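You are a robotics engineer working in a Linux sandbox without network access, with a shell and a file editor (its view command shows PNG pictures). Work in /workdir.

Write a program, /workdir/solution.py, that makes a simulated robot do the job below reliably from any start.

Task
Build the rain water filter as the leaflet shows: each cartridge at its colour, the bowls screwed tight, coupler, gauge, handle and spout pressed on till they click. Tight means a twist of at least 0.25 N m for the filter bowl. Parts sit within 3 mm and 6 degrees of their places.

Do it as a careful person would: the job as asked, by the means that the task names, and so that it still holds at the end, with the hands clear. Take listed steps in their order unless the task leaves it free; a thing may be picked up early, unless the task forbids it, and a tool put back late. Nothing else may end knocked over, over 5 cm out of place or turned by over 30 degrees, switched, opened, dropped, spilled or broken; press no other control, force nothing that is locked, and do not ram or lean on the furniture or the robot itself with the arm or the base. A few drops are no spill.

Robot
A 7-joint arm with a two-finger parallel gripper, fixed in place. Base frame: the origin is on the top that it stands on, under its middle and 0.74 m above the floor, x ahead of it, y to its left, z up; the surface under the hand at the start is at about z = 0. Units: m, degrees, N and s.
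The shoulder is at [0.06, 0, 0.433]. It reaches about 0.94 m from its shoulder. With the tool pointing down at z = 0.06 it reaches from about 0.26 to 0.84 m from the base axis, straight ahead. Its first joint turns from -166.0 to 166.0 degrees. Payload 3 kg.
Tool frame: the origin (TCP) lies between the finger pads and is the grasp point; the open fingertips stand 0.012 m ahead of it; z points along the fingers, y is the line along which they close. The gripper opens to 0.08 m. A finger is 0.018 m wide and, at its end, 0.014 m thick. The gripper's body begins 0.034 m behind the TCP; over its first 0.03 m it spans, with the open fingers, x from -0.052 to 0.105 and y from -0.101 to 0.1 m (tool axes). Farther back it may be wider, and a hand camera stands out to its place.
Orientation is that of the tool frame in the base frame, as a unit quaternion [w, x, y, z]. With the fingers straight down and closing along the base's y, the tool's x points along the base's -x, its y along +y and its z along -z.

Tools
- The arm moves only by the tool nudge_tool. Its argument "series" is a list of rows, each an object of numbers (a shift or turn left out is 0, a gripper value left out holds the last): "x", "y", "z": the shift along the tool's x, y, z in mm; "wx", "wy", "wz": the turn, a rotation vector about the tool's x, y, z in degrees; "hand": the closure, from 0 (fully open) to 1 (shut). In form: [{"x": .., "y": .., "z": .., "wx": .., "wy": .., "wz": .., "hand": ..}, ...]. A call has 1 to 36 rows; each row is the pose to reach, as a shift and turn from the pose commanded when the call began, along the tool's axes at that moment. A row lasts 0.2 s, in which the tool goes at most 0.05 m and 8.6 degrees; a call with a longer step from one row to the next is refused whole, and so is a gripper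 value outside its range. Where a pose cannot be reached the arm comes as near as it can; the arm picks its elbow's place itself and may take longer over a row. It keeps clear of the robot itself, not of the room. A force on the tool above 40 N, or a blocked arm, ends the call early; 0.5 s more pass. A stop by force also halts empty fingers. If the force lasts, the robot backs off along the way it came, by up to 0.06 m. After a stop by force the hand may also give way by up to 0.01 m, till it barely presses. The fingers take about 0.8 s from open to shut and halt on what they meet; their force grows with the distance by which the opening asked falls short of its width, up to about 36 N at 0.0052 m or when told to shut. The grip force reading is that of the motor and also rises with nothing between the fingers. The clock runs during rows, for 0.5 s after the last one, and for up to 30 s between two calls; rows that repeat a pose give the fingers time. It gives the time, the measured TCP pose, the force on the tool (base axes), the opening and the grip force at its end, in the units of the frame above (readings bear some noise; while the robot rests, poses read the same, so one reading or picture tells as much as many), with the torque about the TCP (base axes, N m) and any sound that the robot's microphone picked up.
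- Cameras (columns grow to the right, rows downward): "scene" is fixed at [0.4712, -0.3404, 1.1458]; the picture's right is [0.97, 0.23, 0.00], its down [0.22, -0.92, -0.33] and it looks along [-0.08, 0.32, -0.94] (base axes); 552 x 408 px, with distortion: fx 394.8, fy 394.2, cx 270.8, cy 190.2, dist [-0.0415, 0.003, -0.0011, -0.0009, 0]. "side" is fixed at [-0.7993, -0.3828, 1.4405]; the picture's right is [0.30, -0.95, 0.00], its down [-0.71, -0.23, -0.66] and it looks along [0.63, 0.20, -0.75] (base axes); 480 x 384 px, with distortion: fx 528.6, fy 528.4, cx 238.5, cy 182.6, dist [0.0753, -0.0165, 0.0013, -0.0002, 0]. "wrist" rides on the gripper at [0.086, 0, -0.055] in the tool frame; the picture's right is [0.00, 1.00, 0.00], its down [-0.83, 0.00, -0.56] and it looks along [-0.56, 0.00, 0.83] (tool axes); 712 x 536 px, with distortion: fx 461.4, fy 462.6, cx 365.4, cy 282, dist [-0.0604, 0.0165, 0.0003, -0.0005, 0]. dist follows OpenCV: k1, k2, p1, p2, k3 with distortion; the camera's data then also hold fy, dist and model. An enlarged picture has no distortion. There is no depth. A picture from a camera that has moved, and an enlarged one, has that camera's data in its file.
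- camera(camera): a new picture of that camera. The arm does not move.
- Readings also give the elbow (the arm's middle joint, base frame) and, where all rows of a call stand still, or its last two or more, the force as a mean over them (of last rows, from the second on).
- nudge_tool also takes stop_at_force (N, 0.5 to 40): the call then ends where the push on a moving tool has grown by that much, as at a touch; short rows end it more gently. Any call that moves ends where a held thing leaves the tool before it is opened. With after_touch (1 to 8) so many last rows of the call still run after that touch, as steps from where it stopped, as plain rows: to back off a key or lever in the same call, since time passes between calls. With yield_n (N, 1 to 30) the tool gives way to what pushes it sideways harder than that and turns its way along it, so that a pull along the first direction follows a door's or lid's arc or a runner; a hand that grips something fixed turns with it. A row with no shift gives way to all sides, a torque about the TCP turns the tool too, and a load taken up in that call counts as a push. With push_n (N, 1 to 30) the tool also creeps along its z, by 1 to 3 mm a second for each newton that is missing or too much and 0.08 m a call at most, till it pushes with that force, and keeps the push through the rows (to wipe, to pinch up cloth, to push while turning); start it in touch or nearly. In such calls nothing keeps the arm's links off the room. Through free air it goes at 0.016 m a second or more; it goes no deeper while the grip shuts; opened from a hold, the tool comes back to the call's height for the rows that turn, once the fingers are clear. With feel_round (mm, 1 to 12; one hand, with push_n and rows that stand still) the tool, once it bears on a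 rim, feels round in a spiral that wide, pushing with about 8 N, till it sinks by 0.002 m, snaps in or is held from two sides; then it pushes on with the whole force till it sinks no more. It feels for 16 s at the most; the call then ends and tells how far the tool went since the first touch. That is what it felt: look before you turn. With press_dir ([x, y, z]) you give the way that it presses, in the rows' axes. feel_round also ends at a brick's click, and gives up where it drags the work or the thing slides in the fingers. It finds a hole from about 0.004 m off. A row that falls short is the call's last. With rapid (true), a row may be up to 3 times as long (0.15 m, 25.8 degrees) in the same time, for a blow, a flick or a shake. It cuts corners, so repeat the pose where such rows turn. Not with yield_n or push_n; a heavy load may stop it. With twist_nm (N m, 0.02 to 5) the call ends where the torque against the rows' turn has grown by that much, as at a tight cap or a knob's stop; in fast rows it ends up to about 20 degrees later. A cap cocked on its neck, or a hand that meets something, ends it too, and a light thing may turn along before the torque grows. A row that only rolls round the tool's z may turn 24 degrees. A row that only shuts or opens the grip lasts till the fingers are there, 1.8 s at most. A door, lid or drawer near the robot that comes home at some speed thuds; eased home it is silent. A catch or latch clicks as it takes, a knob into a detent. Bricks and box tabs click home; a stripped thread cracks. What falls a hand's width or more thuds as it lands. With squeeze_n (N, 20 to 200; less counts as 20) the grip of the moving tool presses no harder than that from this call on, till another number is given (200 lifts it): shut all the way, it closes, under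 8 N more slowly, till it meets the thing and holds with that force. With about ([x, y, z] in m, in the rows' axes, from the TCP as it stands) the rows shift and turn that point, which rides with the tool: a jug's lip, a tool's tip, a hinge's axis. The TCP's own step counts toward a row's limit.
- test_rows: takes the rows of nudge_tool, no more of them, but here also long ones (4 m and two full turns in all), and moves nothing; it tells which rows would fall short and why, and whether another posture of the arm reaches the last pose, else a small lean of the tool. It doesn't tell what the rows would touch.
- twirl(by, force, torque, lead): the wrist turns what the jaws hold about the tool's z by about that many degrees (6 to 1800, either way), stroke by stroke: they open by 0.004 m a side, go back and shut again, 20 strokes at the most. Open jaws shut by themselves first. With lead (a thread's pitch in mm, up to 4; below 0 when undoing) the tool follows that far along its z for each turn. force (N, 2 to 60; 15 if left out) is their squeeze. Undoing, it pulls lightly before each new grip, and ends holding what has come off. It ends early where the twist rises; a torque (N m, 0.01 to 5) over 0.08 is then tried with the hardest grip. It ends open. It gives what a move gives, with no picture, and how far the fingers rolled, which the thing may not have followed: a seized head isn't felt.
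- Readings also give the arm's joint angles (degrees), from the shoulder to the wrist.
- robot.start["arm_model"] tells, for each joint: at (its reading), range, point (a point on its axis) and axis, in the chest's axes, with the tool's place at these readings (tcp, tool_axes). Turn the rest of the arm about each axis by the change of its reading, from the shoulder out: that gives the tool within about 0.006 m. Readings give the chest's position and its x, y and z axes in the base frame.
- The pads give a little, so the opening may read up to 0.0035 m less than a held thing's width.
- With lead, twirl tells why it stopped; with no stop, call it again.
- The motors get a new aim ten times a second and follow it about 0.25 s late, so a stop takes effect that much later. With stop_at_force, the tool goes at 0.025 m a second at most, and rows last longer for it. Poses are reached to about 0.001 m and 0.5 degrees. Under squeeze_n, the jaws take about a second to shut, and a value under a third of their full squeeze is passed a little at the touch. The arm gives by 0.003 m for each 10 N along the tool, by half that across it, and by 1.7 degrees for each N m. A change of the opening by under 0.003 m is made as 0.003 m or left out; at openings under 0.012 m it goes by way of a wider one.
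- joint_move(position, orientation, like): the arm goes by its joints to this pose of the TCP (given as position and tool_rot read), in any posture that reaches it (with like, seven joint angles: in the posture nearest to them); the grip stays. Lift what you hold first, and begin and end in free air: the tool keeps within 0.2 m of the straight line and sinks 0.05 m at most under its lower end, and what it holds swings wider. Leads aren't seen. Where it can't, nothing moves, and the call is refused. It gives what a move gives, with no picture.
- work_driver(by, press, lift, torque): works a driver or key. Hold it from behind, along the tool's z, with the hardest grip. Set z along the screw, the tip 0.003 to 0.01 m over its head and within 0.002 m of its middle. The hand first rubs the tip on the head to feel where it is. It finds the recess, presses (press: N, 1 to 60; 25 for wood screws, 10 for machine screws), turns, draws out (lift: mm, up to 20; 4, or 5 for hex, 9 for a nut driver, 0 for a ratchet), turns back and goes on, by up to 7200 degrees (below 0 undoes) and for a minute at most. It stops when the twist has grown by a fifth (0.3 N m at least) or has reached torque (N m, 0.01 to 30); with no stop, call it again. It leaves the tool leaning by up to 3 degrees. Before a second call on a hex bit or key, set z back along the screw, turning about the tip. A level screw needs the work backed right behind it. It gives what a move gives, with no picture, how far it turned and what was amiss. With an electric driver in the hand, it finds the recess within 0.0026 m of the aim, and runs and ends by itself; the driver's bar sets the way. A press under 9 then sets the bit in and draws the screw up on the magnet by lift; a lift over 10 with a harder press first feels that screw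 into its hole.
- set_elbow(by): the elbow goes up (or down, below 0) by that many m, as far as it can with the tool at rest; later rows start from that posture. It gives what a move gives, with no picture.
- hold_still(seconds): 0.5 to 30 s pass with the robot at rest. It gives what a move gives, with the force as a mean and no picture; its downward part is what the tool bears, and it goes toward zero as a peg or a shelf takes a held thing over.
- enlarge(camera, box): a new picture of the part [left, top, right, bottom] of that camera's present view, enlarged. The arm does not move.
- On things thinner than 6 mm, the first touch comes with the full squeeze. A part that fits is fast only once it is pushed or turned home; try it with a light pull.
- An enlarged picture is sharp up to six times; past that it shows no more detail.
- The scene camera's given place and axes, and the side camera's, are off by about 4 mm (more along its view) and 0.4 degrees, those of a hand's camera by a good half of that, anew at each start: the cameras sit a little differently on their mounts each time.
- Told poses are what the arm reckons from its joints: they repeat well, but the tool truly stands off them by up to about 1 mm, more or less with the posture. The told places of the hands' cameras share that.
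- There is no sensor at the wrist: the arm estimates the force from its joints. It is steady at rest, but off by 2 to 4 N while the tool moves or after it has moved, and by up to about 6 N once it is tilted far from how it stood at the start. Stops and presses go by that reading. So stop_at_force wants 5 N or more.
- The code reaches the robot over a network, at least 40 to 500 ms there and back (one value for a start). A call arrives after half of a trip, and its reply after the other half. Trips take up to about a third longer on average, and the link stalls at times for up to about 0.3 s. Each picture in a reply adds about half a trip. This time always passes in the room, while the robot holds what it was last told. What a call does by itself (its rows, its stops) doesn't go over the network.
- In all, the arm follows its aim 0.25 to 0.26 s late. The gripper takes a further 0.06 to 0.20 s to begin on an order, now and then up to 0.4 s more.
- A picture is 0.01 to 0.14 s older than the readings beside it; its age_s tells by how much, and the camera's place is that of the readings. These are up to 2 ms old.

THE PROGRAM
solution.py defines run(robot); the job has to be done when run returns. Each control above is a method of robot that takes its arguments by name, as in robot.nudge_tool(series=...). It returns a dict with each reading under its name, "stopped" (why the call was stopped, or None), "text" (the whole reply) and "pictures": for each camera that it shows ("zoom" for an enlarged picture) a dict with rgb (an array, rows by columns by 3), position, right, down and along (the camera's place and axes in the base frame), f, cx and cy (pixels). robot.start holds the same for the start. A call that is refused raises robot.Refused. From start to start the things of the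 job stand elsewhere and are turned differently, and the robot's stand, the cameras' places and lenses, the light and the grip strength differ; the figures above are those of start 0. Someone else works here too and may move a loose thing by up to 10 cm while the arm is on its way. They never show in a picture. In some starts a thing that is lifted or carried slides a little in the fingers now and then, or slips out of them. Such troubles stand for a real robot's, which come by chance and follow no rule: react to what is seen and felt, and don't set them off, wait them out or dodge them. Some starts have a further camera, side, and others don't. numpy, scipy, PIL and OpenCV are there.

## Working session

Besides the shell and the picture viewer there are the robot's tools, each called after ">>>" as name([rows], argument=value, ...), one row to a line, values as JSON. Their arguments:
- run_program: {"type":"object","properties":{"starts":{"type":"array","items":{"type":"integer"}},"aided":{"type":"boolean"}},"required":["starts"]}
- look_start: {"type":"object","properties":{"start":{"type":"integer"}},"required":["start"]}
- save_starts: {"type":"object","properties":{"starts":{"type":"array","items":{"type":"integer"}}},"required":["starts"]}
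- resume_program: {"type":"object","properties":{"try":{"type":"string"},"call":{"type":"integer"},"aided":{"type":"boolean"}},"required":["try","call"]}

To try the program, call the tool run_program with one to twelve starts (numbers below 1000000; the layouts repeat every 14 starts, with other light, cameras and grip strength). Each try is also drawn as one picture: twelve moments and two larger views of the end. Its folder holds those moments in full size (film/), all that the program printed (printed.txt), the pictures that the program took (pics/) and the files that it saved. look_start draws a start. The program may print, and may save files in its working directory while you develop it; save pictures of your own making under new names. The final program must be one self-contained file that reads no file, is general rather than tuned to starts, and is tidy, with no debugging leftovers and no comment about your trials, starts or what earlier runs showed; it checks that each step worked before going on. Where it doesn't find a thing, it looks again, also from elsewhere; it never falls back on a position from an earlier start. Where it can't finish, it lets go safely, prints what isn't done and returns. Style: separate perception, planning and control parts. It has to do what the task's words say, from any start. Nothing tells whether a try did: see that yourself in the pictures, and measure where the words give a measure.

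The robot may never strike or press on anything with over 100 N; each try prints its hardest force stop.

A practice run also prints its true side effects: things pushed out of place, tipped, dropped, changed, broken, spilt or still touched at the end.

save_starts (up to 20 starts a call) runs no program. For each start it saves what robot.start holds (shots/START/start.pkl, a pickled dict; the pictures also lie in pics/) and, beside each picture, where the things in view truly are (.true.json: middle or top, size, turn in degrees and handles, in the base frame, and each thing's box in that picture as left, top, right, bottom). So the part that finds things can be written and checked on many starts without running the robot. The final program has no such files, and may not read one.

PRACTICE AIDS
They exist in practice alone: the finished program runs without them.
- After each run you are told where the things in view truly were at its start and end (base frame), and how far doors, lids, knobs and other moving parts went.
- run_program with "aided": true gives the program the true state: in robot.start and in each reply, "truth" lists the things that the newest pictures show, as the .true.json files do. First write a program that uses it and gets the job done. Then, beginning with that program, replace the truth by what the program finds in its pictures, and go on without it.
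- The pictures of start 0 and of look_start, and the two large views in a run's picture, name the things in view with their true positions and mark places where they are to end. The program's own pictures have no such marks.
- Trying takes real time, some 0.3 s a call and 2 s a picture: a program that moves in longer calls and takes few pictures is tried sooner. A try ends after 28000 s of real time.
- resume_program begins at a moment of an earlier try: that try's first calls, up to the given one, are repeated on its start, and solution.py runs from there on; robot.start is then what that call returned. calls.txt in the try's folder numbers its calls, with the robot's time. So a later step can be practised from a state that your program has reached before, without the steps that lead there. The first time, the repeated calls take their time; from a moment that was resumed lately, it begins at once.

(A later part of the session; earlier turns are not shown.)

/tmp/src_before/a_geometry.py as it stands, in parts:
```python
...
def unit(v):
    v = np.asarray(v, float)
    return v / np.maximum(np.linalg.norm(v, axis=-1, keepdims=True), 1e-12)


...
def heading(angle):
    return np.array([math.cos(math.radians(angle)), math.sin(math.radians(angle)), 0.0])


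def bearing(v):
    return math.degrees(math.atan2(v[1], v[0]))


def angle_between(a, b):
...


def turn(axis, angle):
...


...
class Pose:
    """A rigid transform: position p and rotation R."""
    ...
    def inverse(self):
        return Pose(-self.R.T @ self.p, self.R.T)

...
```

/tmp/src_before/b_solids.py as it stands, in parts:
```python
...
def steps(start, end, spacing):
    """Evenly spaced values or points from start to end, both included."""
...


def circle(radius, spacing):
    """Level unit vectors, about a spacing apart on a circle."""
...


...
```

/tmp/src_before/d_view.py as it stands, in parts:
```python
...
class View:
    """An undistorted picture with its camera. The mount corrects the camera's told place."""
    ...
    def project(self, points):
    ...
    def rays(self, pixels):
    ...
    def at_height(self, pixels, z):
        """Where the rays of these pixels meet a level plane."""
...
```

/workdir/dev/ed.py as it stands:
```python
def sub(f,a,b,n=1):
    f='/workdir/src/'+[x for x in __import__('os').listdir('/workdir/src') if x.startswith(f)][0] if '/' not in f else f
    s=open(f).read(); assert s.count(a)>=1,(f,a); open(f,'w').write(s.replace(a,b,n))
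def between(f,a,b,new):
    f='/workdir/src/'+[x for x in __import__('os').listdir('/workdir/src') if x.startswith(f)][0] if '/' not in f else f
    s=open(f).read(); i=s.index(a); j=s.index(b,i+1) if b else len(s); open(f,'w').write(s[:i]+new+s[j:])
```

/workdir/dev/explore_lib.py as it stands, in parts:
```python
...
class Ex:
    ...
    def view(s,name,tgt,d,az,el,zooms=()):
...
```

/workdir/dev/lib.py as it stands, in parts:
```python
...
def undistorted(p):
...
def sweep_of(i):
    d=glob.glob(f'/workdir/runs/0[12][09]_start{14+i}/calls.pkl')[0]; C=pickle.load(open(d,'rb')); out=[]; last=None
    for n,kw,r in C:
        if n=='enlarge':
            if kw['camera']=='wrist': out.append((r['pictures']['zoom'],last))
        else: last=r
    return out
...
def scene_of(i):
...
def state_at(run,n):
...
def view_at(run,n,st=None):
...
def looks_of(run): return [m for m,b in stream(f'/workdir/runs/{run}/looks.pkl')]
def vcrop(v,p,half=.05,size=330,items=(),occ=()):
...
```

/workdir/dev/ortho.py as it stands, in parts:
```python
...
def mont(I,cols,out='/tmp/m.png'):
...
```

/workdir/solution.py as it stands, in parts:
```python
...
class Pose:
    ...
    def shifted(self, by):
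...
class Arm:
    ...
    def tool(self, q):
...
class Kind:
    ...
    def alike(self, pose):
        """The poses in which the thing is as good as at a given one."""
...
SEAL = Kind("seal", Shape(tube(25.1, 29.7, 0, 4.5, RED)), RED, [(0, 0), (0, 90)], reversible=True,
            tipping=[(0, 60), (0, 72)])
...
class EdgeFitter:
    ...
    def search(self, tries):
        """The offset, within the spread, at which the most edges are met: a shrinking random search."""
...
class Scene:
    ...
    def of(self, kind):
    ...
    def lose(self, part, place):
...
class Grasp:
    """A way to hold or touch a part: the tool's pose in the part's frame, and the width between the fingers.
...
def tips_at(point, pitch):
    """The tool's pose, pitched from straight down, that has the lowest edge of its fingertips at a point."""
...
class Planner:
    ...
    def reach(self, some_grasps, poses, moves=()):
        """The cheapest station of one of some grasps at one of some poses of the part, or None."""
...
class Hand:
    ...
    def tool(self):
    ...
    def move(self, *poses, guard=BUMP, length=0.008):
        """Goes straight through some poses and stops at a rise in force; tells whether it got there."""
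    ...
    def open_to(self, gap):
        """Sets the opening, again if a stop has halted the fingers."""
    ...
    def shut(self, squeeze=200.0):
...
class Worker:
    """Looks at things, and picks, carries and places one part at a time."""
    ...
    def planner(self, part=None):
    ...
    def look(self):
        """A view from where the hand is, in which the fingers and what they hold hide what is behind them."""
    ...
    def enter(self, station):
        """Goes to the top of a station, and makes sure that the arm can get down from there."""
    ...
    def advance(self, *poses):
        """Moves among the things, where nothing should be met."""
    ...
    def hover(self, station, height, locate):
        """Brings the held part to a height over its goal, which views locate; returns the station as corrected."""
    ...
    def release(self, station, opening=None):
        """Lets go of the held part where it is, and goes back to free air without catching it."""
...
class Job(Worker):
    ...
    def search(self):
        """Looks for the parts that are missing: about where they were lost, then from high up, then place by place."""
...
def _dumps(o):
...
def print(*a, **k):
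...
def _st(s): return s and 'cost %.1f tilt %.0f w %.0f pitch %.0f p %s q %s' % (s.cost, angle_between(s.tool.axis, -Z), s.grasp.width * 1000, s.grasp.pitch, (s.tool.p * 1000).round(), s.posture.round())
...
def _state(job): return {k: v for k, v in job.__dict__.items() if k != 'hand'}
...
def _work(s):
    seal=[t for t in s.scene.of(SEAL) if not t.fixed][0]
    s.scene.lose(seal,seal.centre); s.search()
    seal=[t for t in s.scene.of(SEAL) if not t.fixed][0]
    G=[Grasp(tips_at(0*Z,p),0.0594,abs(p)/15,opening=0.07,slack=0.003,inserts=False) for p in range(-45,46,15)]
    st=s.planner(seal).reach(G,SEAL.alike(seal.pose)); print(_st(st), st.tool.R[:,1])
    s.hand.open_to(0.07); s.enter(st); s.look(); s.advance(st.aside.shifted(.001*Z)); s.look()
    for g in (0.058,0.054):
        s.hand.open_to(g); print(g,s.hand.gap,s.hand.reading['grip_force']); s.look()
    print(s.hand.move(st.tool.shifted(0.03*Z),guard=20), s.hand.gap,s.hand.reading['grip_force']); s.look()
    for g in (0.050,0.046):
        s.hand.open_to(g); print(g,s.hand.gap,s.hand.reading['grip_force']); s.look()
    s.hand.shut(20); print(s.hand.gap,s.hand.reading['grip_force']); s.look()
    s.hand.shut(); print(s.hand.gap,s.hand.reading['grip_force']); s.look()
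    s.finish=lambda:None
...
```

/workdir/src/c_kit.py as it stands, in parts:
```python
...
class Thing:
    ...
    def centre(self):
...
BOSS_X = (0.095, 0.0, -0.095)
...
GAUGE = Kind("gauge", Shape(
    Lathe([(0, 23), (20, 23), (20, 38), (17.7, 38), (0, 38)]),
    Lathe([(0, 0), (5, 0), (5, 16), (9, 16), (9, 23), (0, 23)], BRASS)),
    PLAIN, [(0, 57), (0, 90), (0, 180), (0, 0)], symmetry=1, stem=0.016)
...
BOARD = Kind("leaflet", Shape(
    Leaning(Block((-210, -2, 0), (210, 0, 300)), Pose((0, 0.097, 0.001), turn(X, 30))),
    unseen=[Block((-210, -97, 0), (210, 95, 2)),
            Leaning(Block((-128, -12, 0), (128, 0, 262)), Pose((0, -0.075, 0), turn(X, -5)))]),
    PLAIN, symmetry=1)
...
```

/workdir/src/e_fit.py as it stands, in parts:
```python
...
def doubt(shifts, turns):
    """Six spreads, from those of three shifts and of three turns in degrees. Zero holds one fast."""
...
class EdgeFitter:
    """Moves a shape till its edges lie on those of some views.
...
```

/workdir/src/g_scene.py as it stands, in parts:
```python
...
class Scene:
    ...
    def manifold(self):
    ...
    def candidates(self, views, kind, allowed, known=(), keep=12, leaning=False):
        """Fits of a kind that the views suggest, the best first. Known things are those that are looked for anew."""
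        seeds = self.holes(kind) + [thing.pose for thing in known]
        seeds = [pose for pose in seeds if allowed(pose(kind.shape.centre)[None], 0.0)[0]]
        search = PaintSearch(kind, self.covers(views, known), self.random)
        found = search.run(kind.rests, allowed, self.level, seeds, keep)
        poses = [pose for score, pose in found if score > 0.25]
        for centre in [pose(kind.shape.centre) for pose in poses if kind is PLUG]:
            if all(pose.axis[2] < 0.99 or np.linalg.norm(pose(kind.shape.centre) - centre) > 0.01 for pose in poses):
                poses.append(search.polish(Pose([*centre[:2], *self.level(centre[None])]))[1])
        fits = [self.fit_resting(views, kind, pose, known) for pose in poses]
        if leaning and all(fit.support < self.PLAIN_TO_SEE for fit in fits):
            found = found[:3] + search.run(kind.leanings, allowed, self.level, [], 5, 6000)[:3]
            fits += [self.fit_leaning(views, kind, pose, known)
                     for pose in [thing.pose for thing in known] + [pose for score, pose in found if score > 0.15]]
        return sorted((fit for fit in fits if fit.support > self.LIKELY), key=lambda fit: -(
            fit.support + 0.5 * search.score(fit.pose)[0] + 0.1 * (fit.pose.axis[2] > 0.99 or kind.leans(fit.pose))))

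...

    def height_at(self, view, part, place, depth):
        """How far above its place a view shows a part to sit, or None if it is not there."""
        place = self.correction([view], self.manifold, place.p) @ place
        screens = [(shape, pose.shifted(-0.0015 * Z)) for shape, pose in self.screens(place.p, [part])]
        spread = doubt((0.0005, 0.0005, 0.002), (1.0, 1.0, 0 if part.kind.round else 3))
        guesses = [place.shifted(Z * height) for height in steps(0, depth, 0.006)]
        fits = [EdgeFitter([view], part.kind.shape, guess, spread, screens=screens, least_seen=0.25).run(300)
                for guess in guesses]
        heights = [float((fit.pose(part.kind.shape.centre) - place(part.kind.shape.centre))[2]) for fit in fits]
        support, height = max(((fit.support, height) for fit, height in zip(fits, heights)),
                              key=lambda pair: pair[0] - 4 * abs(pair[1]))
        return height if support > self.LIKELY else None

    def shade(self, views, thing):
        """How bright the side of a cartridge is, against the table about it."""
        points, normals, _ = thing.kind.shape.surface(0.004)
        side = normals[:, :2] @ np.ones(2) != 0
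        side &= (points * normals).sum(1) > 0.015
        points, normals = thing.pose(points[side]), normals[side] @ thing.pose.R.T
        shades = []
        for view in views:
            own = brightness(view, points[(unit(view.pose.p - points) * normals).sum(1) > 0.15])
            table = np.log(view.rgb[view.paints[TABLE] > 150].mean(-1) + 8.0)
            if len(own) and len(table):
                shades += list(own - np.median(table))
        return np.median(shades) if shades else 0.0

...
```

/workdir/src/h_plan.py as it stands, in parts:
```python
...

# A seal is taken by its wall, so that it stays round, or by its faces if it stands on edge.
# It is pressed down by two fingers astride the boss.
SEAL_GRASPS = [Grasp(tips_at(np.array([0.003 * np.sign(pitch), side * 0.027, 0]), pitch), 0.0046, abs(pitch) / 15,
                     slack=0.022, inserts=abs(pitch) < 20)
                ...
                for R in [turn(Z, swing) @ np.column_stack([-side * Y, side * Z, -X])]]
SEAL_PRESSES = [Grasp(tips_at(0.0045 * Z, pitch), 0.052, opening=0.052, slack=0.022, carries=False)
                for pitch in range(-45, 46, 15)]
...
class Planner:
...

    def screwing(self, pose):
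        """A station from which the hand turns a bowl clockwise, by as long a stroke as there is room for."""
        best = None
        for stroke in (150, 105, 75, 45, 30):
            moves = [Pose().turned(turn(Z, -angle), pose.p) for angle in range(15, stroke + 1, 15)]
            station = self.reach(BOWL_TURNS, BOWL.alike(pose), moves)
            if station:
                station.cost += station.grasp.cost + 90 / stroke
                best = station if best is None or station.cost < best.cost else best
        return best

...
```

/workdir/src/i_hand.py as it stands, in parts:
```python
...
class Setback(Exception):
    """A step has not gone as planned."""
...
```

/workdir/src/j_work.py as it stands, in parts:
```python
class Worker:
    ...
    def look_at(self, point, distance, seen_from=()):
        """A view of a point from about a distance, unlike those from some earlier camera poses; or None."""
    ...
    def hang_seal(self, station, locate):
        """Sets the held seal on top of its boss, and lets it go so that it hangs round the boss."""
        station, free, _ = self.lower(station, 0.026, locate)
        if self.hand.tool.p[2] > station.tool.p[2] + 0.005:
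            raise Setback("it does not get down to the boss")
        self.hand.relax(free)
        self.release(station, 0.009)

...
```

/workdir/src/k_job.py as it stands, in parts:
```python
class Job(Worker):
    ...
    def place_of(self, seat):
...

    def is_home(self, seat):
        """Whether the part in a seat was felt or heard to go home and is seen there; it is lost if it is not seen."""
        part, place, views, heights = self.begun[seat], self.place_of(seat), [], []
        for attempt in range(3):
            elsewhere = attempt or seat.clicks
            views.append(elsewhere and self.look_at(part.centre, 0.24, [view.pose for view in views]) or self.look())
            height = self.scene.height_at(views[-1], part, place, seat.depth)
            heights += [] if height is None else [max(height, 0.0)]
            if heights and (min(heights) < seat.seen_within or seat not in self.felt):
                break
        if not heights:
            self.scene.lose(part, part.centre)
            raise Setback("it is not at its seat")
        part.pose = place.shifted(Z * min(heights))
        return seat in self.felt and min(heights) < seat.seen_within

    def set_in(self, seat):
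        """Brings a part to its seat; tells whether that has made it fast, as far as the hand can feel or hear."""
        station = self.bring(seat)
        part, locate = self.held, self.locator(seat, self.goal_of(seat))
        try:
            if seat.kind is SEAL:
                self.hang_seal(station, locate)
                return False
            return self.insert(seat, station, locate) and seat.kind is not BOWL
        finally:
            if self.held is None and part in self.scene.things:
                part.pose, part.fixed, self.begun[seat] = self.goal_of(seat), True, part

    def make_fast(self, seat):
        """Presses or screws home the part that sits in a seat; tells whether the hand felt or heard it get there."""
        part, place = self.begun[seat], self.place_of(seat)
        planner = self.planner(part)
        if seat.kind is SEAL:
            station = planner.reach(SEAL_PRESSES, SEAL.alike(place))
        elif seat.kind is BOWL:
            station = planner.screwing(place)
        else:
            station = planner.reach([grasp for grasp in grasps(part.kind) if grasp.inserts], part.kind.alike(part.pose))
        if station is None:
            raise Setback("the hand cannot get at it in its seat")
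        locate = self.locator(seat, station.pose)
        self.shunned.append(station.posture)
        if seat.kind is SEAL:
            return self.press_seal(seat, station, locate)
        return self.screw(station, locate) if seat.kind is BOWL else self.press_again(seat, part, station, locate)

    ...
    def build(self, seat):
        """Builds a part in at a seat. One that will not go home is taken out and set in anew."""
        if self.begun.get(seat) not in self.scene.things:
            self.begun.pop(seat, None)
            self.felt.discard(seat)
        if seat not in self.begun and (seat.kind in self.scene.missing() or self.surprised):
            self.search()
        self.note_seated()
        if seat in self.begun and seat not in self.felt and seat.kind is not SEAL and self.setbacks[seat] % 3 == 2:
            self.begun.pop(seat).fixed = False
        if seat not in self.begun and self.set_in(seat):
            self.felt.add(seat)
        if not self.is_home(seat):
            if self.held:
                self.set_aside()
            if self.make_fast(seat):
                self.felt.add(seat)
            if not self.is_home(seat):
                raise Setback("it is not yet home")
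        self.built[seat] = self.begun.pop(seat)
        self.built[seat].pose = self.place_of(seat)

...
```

View /tmp/m.png

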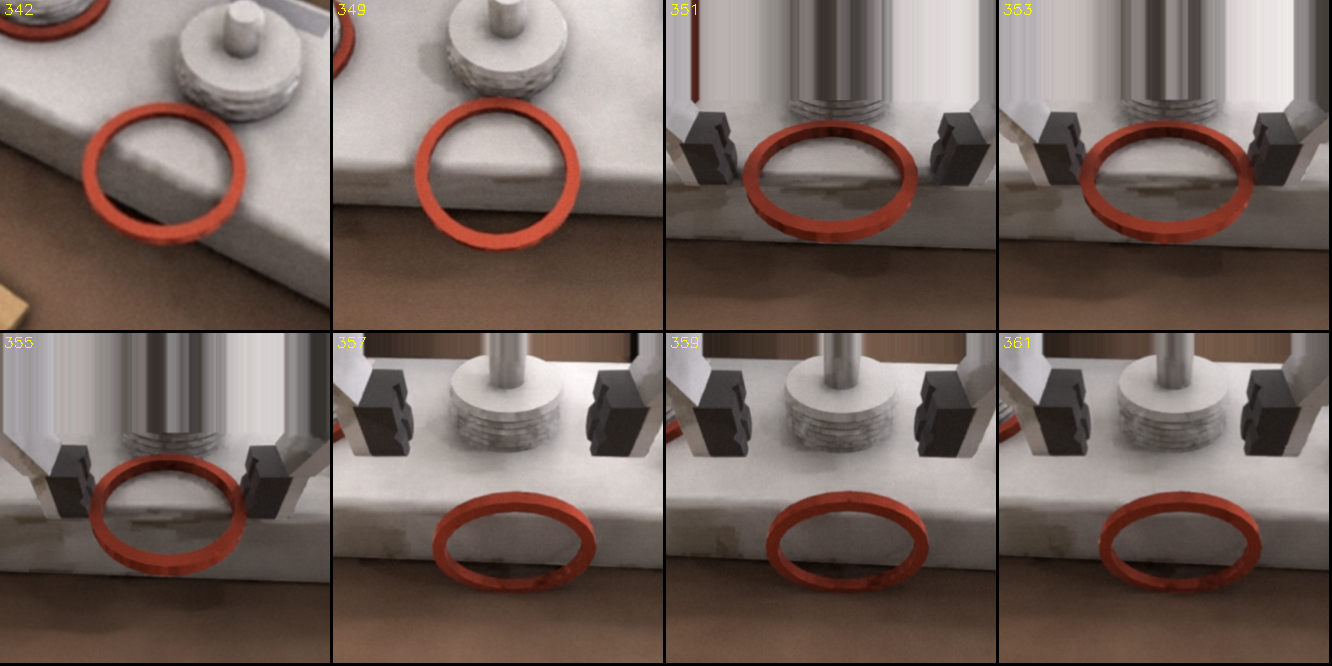

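```bash
cd /workdir && cat > /tmp/x.py <<'E'

def _hang(s,station,locate):
    station=s.hover(station,0.026,locate)
    off=s.hand.tool.R[:,0]*[1,1,0]*0.007
    s.hand.move(station.tool.shifted(off+0.026*Z),station.tool.shifted(off+0.002*Z),guard=6)
    part=s.held; s.release(station,0.009); s.scene.lose(part,part.centre); s.search()
    open('state_%04d.pkl' % s.hand.robot.n, 'wb').write(_dumps(_state(s)))
    seal=[t for t in s.scene.of(SEAL) if not t.fixed][0]
    G=[Grasp(tips_at(-0.006*Z,p),0.0594,abs(p)/15,opening=0.07,slack=0.001,inserts=False) for p in range(-45,46,15)]
    st=s.planner(seal).reach(G,SEAL.alike(seal.pose)); print(_st(st), st.tool.R[:,1])
    s.hand.open_to(0.07); s.enter(st); s.look(); s.advance(st.aside); s.look()
    s.hand.open_to(0.055); print(s.hand.gap,s.hand.reading['grip_force']); s.look()
    print(s.hand.move(st.tool.shifted(0.018*Z),guard=20,length=0.002), s.hand.gap,s.hand.reading['grip_force']); s.look()
    s.hand.open_to(0.046); print(s.hand.gap,s.hand.reading['grip_force']); s.look()
    print(s.hand.move(st.tool.shifted(0.06*Z),guard=20), s.hand.gap,s.hand.reading['grip_force']); s.look()
    s.hand.shut(20); print(s.hand.gap,s.hand.reading['grip_force']); s.look()
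    s.hand.shut(); print(s.hand.gap,s.hand.reading['grip_force']); s.look()
    s.finish=lambda:None; raise SystemExit
Worker.hang_seal=_hang
E
python dev/build.py dev resume=runs/042_start105/state_0241.pkl extra=/tmp/x.py; sed -i 's/seal=\[t for t in s.scene.of(SEAL) if not t.fixed\]\[0\]/seal=max([t for t in s.scene.of(SEAL) if not t.fixed],key=lambda t:t.centre[2])/' solution.py
```

```text
(no output)
```

>>> resume_program(try="042_start105", call=241)

```text
start 105: the program ran to its end; ended at 600 s after 60 calls; force stops 2, the hardest at 46 N; side effects: none; picture: runs/046_start105/film.png
truly, at the start (base frame, m): bowl seal middle [0.349, 0.141, 0.018], turned -95.0 degrees; mesh cartridge middle [0.287, 0.466, 0.045], turned 130.0 degrees; cartridge plug middle [0.414, -0.208, 0.014], turned -113.0 degrees; bowl seal middle [0.34, 0.046, 0.018], turned -95.0 degrees; sediment cartridge middle [0.211, 0.435, 0.045], turned -147.0 degrees; cartridge plug middle [0.247, -0.123, 0.014], turned 128.0 degrees; bowl seal middle [0.331, -0.049, 0.018], turned -95.0 degrees; carbon cartridge middle [0.076, 0.329, 0.045], turned 131.0 degrees; cartridge plug middle [0.368, -0.322, 0.014], turned 23.0 degrees; filter bowl middle [0.041, 0.484, 0.029], turned -150.0 degrees; filter bowl middle [0.211, 0.583, 0.029], turned 49.0 degrees; filter bowl middle [0.439, 0.414, 0.065], turned -102.0 degrees; hose coupler middle [0.232, -0.246, 0.062], turned -111.0 degrees; pressure gauge middle [0.152, -0.283, 0.028], turned -111.0 degrees; tap handle middle [0.13, -0.341, 0.041], turned -111.0 degrees; swan neck spout middle [0.177, -0.39, 0.085], turned -21.0 degrees
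truly, at the end (base frame, m): bowl seal middle [0.22, 0.117, 0.055], turned -46.0 degrees; mesh cartridge middle [0.287, 0.466, 0.045], turned 130.0 degrees; cartridge plug middle [0.414, -0.208, 0.014], turned -113.0 degrees; bowl seal middle [0.215, 0.025, 0.042], turned -100.0 degrees; sediment cartridge middle [0.211, 0.435, 0.045], turned -147.0 degrees; cartridge plug middle [0.002, -0.471, 0.014], turned -83.0 degrees; bowl seal middle [0.332, -0.047, 0.018], turned -96.0 degrees; carbon cartridge middle [0.076, 0.329, 0.045], turned 131.0 degrees; cartridge plug middle [0.368, -0.322, 0.014], turned 23.0 degrees; filter bowl middle [0.041, 0.484, 0.029], turned -150.0 degrees; filter bowl middle [0.211, 0.583, 0.029], turned 49.0 degrees; filter bowl middle [0.439, 0.414, 0.065], turned -102.0 degrees; hose coupler middle [0.232, -0.246, 0.062], turned -111.0 degrees; pressure gauge middle [0.152, -0.283, 0.028], turned -111.0 degrees; tap handle middle [0.13, -0.341, 0.041], turned -111.0 degrees; swan neck spout middle [0.177, -0.39, 0.085], turned -21.0 degrees
cost 3.0 tilt 21 w 59 pitch 0 p [219. 118.  57.] q [  15.   21.    1.  151. -157.  -27.    7.] [-0.2237 -0.9745 -0.0175]
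0.0577 18.9
True 0.0577 19.1
0.0575 39.8
False 0.0437 0.0
0.0 26.6
0.0 26.4
```

```bash
cd /workdir && tail -22 runs/046_start105/log.txt | cut -c1-170; python dev/calls.py 046_start105 284 300 | cut -c1-200; cat > /tmp/a.py <<'E'
exec(open('/workdir/dev/lib.py').read())
run='046_start105'
ims=[]
for n in looks_of(run)[-10:-2]:
    st=state_at(run,n); v=view_at(run,n,st); M=st['scene'].manifold.pose
    ims.append(vcrop(v,M([0,0,.055]),.055,330,[]))
mont(ims[:8],4)
E
python /tmp/a.py
```

```text
 264   33 enter cost 1.6 tilt 0 w 5 pitch 0 p [214. 147.  70.] q [ 24.  11.  29. 159. 153. -12.  79.]
 265   34 fit_held seal 0.72 d [ 0.  -0.3  0.1] [-0.1  0.1 -0. ]
 265   34 correction manifold [ 0.5  -0.39  0.02] [-0.04  0.12 -0.01]
 267   40 fit_held seal 0.70 d [-1.1  0.5  0.7] [-0.2 -0.1  0.1]
 267   40 correction manifold [ 0.49 -0.45 -0.09] [-0.02  0.18 -0.  ]
 276   57 find_parts missing ['seal']
 278   62 study seal [216. 119.  48.] doubt True shade 0.00
 278   62 find_parts missing []
 280   66 find_again seal [216.5 118.8  51.4] d [ 0.1 -0.3  6. ] tilt 21
 280   66 study seal [217. 119.  53.] doubt False shade 0.00
 280   66 >> cost 3.0 tilt 21 w 59 pitch 0 p [219. 118.  57.] q [  15.   21.    1.  151. -157.  -27.    7.] [-0.2237 -0.9745 -0.0175]
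 286   73 enter cost 3.0 tilt 21 w 59 pitch 0 p [219. 118.  57.] q [  15.   21.    1.  151. -157.  -27.    7.]
 290   78 >> 0.0577 18.9
 292   82 >> True 0.0577 19.1
 294   84 >> 0.0575 39.8
 296   86 nudge_tool STOP stopped in row 4: the held thing left the tool; the commanded pose is  None F [0.1, -0.4, 0.8] p [0.2178, 0.1183, 0.0962]
 296   86 >> False 0.0437 0.0
 298   89 shut gap 0.0 force 26.6
 298   89 >> 0.0 26.6
 300   90 shut gap 0.0 force 26.4
 300   90 >> 0.0 26.4
 301   91 end
284 joint 0 t580.3 {} {} p [545.7 242.3 341.8] F [-0.4  1.7  0.2] T [0.07, 0.13, -0.08] gap 70.6  
285 joint 0 t582.1 {} {} p [218.2 118.1 164.9] F [ 0.6 -1.1  1.6] T [0.21, 0.03, -0.03] gap 70.6  
288 nudge 15 t587.6 {'x': 38.5, 'y': 1.5, 'z': 100.8, 'wx': 0.1, 'wy': 0.2} {'stop_at_force': 11.0} p [219.4 118.1  57.5] F [-0.3 -1.5  2. ] T [0.12, -0.05, -0.07] gap 70.6  
290 nudge 1 t589.1 {'hand': 0.3} {} p [219.4 118.2  57.6] F [-0.7 -1.3  2.4] T [0.11, -0.12, -0.05] gap 57.7  
292 nudge 10 t591.9 {'x': -6.8, 'y': -0.2, 'z': -16.0, 'wx': -0.1, 'wy': -0.4} {'stop_at_force': 20} p [219.1 118.6  74.6] F [ 2.3 -0.7  1.4] T [0.22, 0.17, -0.15] gap 57.7  
294 nudge 1 t593.2 {'hand': 0.4} {} p [219.  118.5  74.5] F [ 2.2 -0.8  1.4] T [0.23, 0.17, -0.15] gap 57.5  
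296 nudge 7 t594.7 {'x': -15.5, 'y': -0.3, 'z': -39.6, 'wx': 0.1, 'wy': 0.3} {'stop_at_force': 20} p [217.8 118.3  96.2] F [ 0.1 -0.4  0.8] T [0.16, -0.07, -0.01] gap 43.7 stopped in row 4: the held t
298 nudge 3 t598.1 {'hand': 1.0} {'squeeze_n': 20} p [218.3 118.3  95.8] F [-0.2 -1.   2.1] T [0.3, -0.09, -0.07] gap 0.0  
300 nudge 3 t599.6 {'hand': 1.0} {'squeeze_n': 200.0} p [218.3 118.3  95.8] F [-0.2 -0.9  2.1] T [0.29, -0.09, -0.06] gap 0.0  
```

View /tmp/m.png

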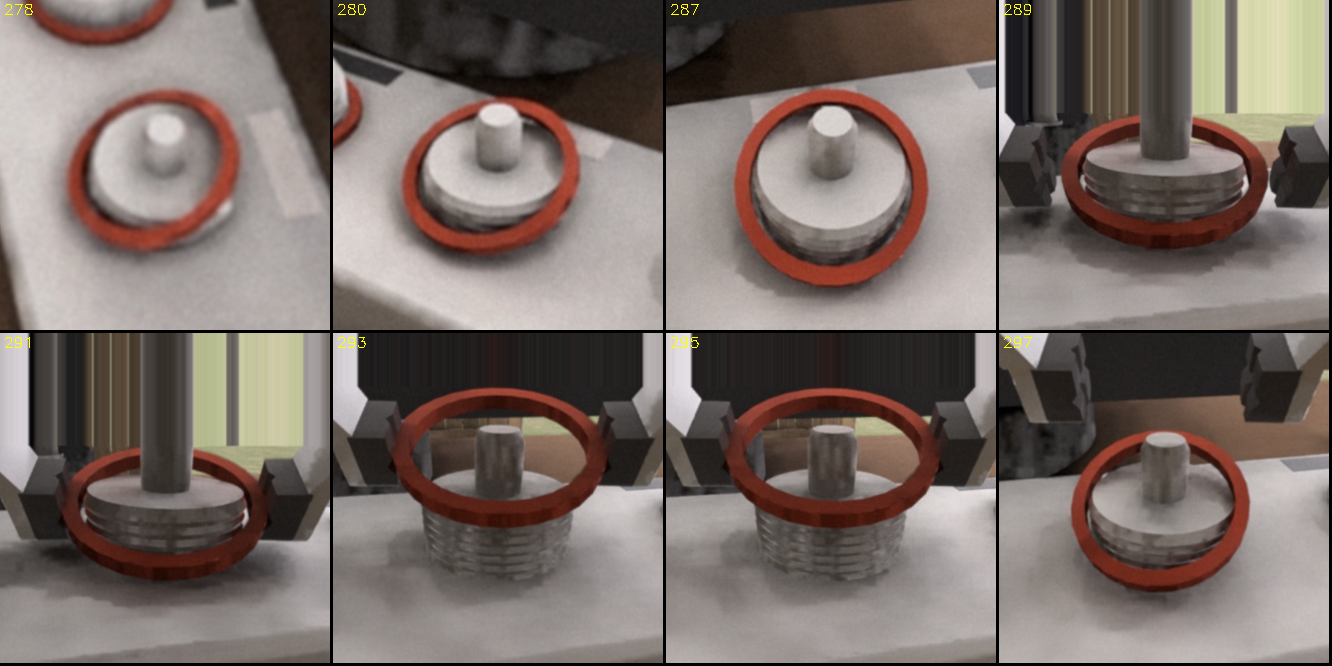

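```bash
cd /workdir && cat > /tmp/e.py <<'E'
exec(open('/workdir/dev/ed.py').read())
sub('h','''# A seal is taken by its wall, so that it stays round, or by its faces if it stands on edge.
# It is pressed down by two fingers astride the boss.
''','''# A seal is taken by its wall, so that it stays round; by its faces if it stands on edge; across if it lies on a boss.
# It is pressed down by two fingers astride the boss.
''')
sub('h','''SEAL_PRESSES = [''','''SEAL_GRASPS += [Grasp(tips_at(-0.005 * Z, pitch), 0.0594, 2.5 + abs(pitch) / 30, opening=0.07, slack=0.022)
                for pitch in range(-45, 46, 15)]
SEAL_PRESSES = [''')
sub('j','self.release(station, 0.009)','self.release(station, station.grasp.width + 0.0044)')
between('g','    def height_at(','    def shade(','''    def seating(self, view, part, place, depth):
        """The pose in which a view shows a part to sit at or above its place, or None. A seal may sit tilted."""
        def height(pose):
            return (pose(part.kind.shape.centre) - place(part.kind.shape.centre))[2]

        correction = self.correction([view], self.manifold, place.p)
        place = correction @ place
        screens = [(shape, pose.shifted(-0.0015 * Z)) for shape, pose in self.screens(place.p, [part])]
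        spread = doubt((0.0005, 0.0005, 0.002), (1.0, 1.0, 0 if part.kind.round else 3))
        guesses = [(place.shifted(Z * lift), spread) for lift in steps(0, depth, 0.006)]
        guesses += [(place.shifted(0.008 * Z) @ Pose(R=turn(heading(angle), 17)), doubt(0.002, (4, 4, 0)))
                    for angle in range(0, 360, 45) if part.kind is SEAL]
        fits = [EdgeFitter([view], part.kind.shape, *guess, screens=screens, least_seen=0.25).run(300)
                for guess in guesses]
        fit = max(fits, key=lambda fit: fit.support - 4 * abs(height(fit.pose)))
        return correction.inverse() @ fit.pose if fit.support > self.LIKELY else None

''')
sub('g','''        poses = [pose for score, pose in found if score > 0.25]
''','''        poses = [pose for score, pose in found if score > 0.25] + seeds * (kind is GAUGE)
''')
between('k','    def is_home(','    def set_in(','''    def is_home(self, seat):
        """Whether the part in a seat was felt or heard to go home and is seen there; it is lost if it is not seen."""
        def height(pose):
            return (pose(seat.kind.shape.centre) - place(seat.kind.shape.centre))[2]

        part, place, views, poses = self.begun[seat], self.place_of(seat), [], []
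        for attempt in range(3):
            elsewhere = attempt or seat.clicks
            views.append(elsewhere and self.look_at(part.centre, 0.24, [view.pose for view in views]) or self.look())
            poses += filter(None, [self.scene.seating(views[-1], part, place, seat.depth)])
            if poses and (min(map(height, poses)) < seat.seen_within or seat not in self.felt):
                break
        if not poses:
            self.scene.lose(part, part.centre)
            raise Setback("it is not at its seat")
        pose = min(poses, key=height)
        part.pose = pose if seat.kind is SEAL else place.shifted(Z * max(height(pose), 0.0))
        return seat in self.felt and height(pose) < seat.seen_within

''')
sub('k','''            station = planner.reach(SEAL_PRESSES, SEAL.alike(place))
''','''            station = planner.pressing(place)
''')
sub('h','''    def screwing(self, pose):''','''    def pressing(self, pose):
        """A station from which two fingers press the seal down to a pose; one of them on its high side if it tilts."""
        tilt = self.part.pose.axis * (1, 1, 0)
        along = [twin for twin in SEAL.alike(pose) if abs(twin.R[:, 1] @ tilt) > max(0.8 * np.linalg.norm(tilt), 0.08)]
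        return (along and self.reach(SEAL_PRESSES, along)) or self.reach(SEAL_PRESSES, SEAL.alike(pose))

    def screwing(self, pose):''')
sub('k','''        if seat in self.begun and seat not in self.felt and seat.kind is not SEAL and self.setbacks[seat] % 3 == 2:
            self.begun.pop(seat).fixed = False
''','''        if seat in self.begun and self.setbacks[seat] % 3 == 2 and (seat not in self.felt or seat.kind is SEAL):
            self.felt.discard(seat)
            self.begun.pop(seat).fixed = False
''')
E
python /tmp/e.py; sed -i "s/^_trace(Scene, 'height_at'.*/_trace(Scene, 'seating', lambda r, s, v, p, pl, *a: '%s %s' % (p.kind.name, r and (round((r(p.kind.shape.centre)-pl(p.kind.shape.centre))[2] * 1000, 1), round(angle_between(r.axis, Z)))))/" dev/tail.py
cat > /tmp/a.py <<'E'
exec(open('/workdir/dev/lib.py').read())
import re
def test(run,ns,seatx=None):
    for n in ns:
        st=state_at(run,n); v=view_at(run,n,st); S=st['scene']; M=S.manifold.pose
        seals=[t for t in S.of(SEAL) if t.centre[2]>.038]
        for t in seals:
            x=min(BOSS_X,key=lambda x:np.linalg.norm(M([x,0,.04])-t.centre)); place=M@Pose([x,0,.04])
            if angle_between(v.pose.axis,place.p-v.pose.p)>30: continue
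            t0=time.time(); r=S.seating(v,t,place,.018)
            print(run,n,x,r and (round((r(SEAL.shape.centre)-place(SEAL.shape.centre))[2]*1000,1),round(angle_between(r.axis,Z)),round(bearing(r.axis)),((r.p-place.p)[:2]*1000).round(1)),'%.1fs'%(time.time()-t0))
test('042_start105',(133,162,163,188,192,193,214,218,219,241,275,296,327,329,333,335,336,361,391))
E
python /tmp/a.py
```

```text
042_start105 133 -0.095 (np.float64(14.5), 0, -71, array([-0.7, -0.3])) 1.1s
042_start105 162 -0.095 (np.float64(7.8), 14, -166, array([-0.4, -0.1])) 1.2s
042_start105 163 -0.095 (np.float64(7.8), 14, -165, array([-0.3, -0.1])) 1.2s
042_start105 188 -0.095 (np.float64(7.8), 14, -166, array([-0.4, -0.2])) 1.1s
042_start105 192 -0.095 (np.float64(7.3), 14, -164, array([-0.3,  1.3])) 1.0s
042_start105 193 -0.095 (np.float64(7.2), 14, -164, array([-0.3,  1.4])) 1.0s
042_start105 214 -0.095 (np.float64(7.8), 15, 165, array([-0.6,  0.2])) 1.1s
042_start105 218 -0.095 (np.float64(7.2), 15, 164, array([-0.2, -1.7])) 0.9s
042_start105 219 -0.095 (np.float64(7.2), 15, 164, array([-0.2, -1.6])) 0.9s
042_start105 241 -0.095 (np.float64(8.0), 6, 22, array([ 0. , -0.1])) 0.8s
042_start105 275 0.0 (np.float64(13.9), 0, 55, array([0.5, 0.6])) 0.9s
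042_start105 296 0.0 (np.float64(-0.7), 1, 136, array([0.3, 0. ])) 0.9s
042_start105 296 -0.095 (np.float64(7.6), 14, 165, array([-0.5, -0.5])) 0.8s
042_start105 327 0.0 (np.float64(-1.0), 0, 76, array([-0. , -0.5])) 0.6s
042_start105 327 -0.095 (np.float64(6.4), 14, 141, array([-0.2, -1. ])) 0.5s
042_start105 327 0.095 (np.float64(10.7), 24, -2, array([ 5.1, -1.2])) 0.7s
042_start105 329 0.0 (np.float64(-0.8), 1, -114, array([ 0.4, -0.4])) 0.6s
042_start105 329 -0.095 (np.float64(5.6), 18, 147, array([ 1.5, -3.8])) 0.5s
042_start105 329 0.095 (np.float64(6.9), 6, -98, array([0.4, 6.3])) 0.7s
042_start105 333 0.0 (np.float64(-0.9), 1, -29, array([-0.7,  0.5])) 0.8s
042_start105 333 0.095 (np.float64(9.0), 20, 0, array([3.8, 2.5])) 0.7s
042_start105 335 0.0 (np.float64(-0.6), 0, -19, array([-0.4, -0.8])) 0.7s
042_start105 335 -0.095 (np.float64(6.6), 15, 163, array([-1.9, -3.1])) 0.5s
042_start105 335 0.095 (np.float64(10.2), 24, -1, array([ 4.4, -1.2])) 0.7s
042_start105 336 0.0 (np.float64(-1.1), 1, 36, array([-0.4, -1. ])) 0.6s
042_start105 336 -0.095 (np.float64(6.3), 14, 139, array([-0.3, -1.1])) 0.5s
042_start105 336 0.095 (np.float64(10.5), 24, -2, array([ 4.7, -1. ])) 0.7s
042_start105 361 -0.095 (np.float64(7.6), 14, -166, array([-0.5, -0.1])) 1.1s
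042_start105 391 -0.095 (np.float64(6.0), 11, -163, array([-0.1, -0. ])) 1.1s
```

```bash
cd /workdir && grep -n "something is in\|STOP" runs/042_start111/log.txt | cut -c1-200 | tail -8; cat > /tmp/a.py <<'E'
exec(open('/workdir/dev/lib.py').read())
run='042_start111'
L=looks_of(run); ims=[]
st=state_at(run,L[-1]); T=st['scene'].table; print(T)
edge=np.concatenate([steps(a,b,.02) for a,b in zip(T,np.roll(T,1,0))])
for n in [L[1],L[2],L[4],L[-9],L[-6],L[-3]]:
    v=view_at(run,n,st); im=v.rgb[...,::-1].copy()
    for p in v.project(edge[(edge-v.pose.p)@v.pose.axis>.05]): cv2.circle(im,tuple(map(int,np.clip(p,-9,999))),2,(0,255,0),-1)
    im=cv2.resize(im,(560,420))[::-1,::-1].copy(); cv2.putText(im,str(n),(3,14),0,.5,(0,255,255),1); ims.append(im)
mont(ims,3)
E
python /tmp/a.py
```

```text
128: 263  544 >> seal 1: something is in the way
129: 264  544 nudge_tool STOP stopped in row 2: the force on the tool changed by as much as was aske None F [-0.5, 0.5, 2.0] p [0.6581, 0.4203, 0.0334]
134: 272  556 nudge_tool STOP stopped in row 6: the force on the tool changed by as much as was aske None F [-0.7, -0.2, 2.7] p [0.6701, 0.4149, 0.0249]
135: 272  556 >> seal 1: something is in the way
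136: 273  557 nudge_tool STOP stopped in row 3: the force on the tool changed by as much as was aske None F [-0.2, 0.7, 2.9] p [0.6702, 0.4146, 0.0247]
141: 283  570 nudge_tool STOP stopped in row 4: the force on the tool changed by as much as was aske None F [-1.7, 1.6, 1.4] p [0.6528, 0.4653, 0.0361]
142: 283  570 >> seal 1: something is in the way
143: 284  571 nudge_tool STOP stopped in row 2: the force on the tool changed by as much as was aske None F [-2.6, 0.8, -0.1] p [0.6546, 0.4662, 0.0336]
[[ 0.735 -0.611  0.   ]
 [ 0.735  0.839  0.   ]
 [-0.135  0.839  0.   ]
 [-0.135 -0.611  0.   ]]
```

View /tmp/m.png

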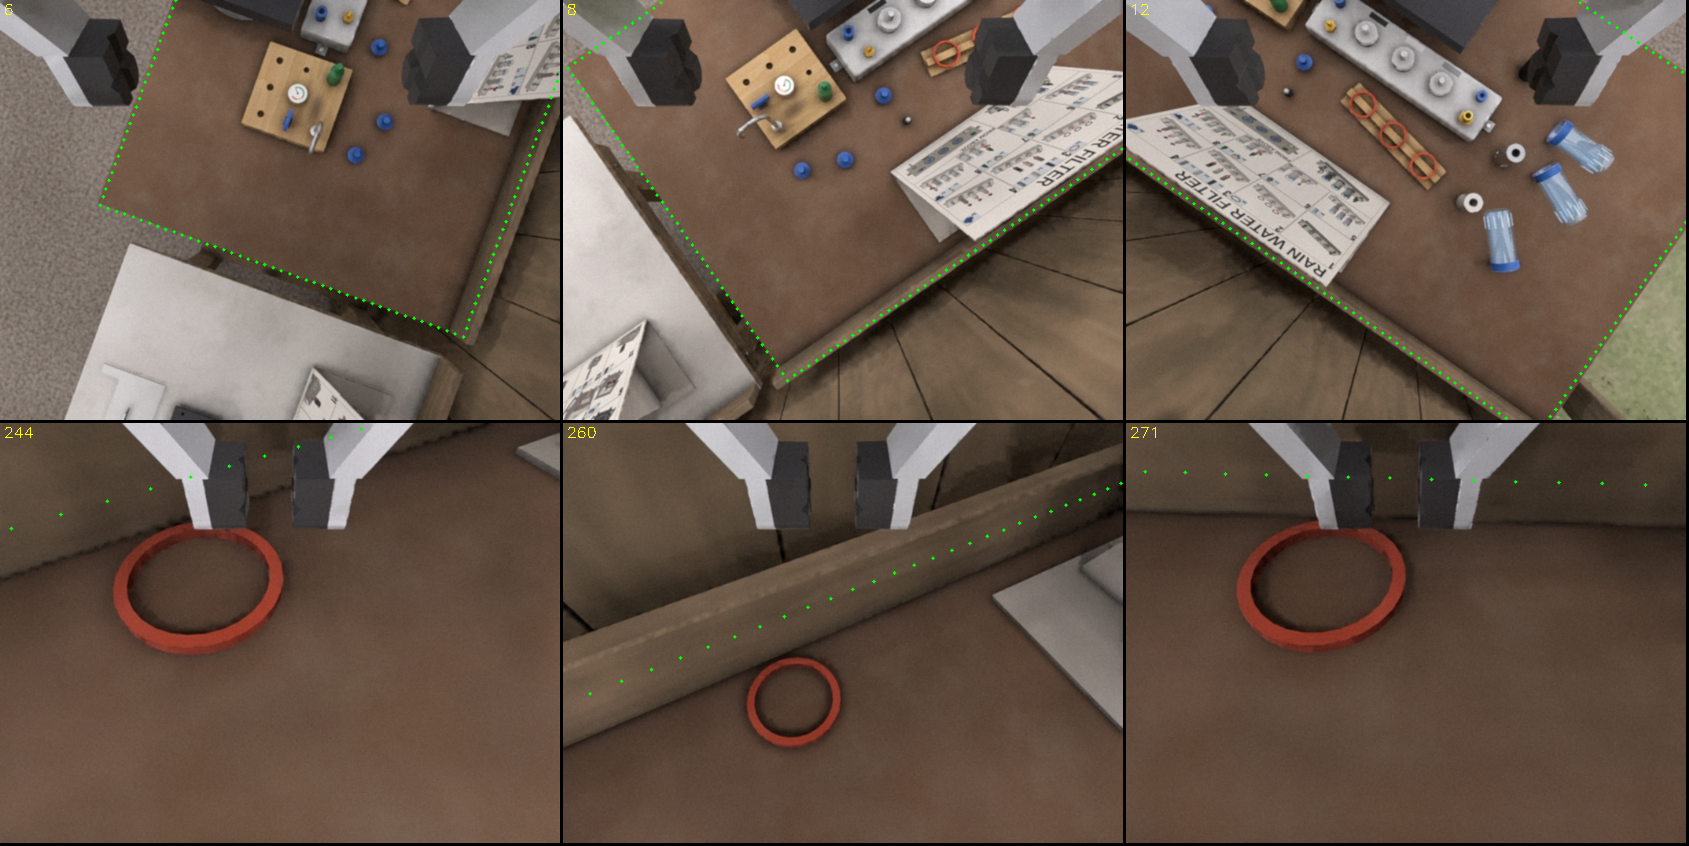

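```bash
cd /workdir && cat > /tmp/a.py <<'E'
exec(open('/workdir/dev/lib.py').read())
run='042_start111'
st=state_at(run,271); v=view_at(run,260,st)
def px(x,y): return np.array([[711-(x-563)*712/560,535-(y-423)*536/420]])
b=v.at_height(px(800,650),0)[0]; print('base',b)
for y in (575,553):
    r=v.rays(px(790,y))[0]; t=(b[0]-v.pose.p[0])/r[0]; print(v.pose.p+t*r)
ims=[]
for i in range(13):
    S=scene_of(i); T=S.table; B=S.of(BOARD)[0].pose; ax=unit(T[3]-T[0]); c=T.mean(0)
    print(i,'board y along short axis %.2f'%(B.R[:,1]@ax),'board off %.3f'%((B.p-c)@ax),'robot off %.3f'%((-c)@ax))
    s=pickle.load(open(f'/workdir/shots/{i}/start.pkl','rb')); v=View(undistorted(s['pictures']['scene'])); im=v.rgb[...,::-1].copy()
    side=-np.sign(B.R[:,1]@ax)
    for z,col in ((0,(0,255,0)),(.09,(0,0,255))):
        e=c+side*ax*.4+steps(-.72,.72,.03)[:,None]*unit(T[1]-T[0])+z*Z
        for p in v.project(e): cv2.circle(im,tuple(map(int,np.clip(p,-9,999))),1,col,-1)
    im=cv2.resize(im,(400,296)); cv2.putText(im,str(i),(3,14),0,.5,(0,255,255),1); ims.append(im)
mont(ims[:12],4)
E
python /tmp/a.py
```

```text
base [0.7008 0.4233 0.    ]
[0.7008 0.4215 0.0787]
[0.7008 0.4196 0.0938]
0 board y along short axis 0.00 board off 0.009 robot off -0.321
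1 board y along short axis -0.19 board off 0.060 robot off -0.322
2 board y along short axis 0.12 board off 0.119 robot off -0.128
3 board y along short axis 0.24 board off 0.093 robot off -0.124
4 board y along short axis -0.03 board off 0.025 robot off -0.321
5 board y along short axis 0.15 board off 0.089 robot off -0.318
6 board y along short axis 0.11 board off -0.075 robot off -0.319
7 board y along short axis 0.20 board off -0.020 robot off -0.126
8 board y along short axis 0.06 board off 0.066 robot off -0.318
9 board y along short axis 0.04 board off -0.023 robot off -0.119
10 board y along short axis 0.00 board off 0.064 robot off -0.450
11 board y along short axis -0.01 board off 0.013 robot off -0.414
12 board y along short axis 0.07 board off -0.009 robot off -0.321
```

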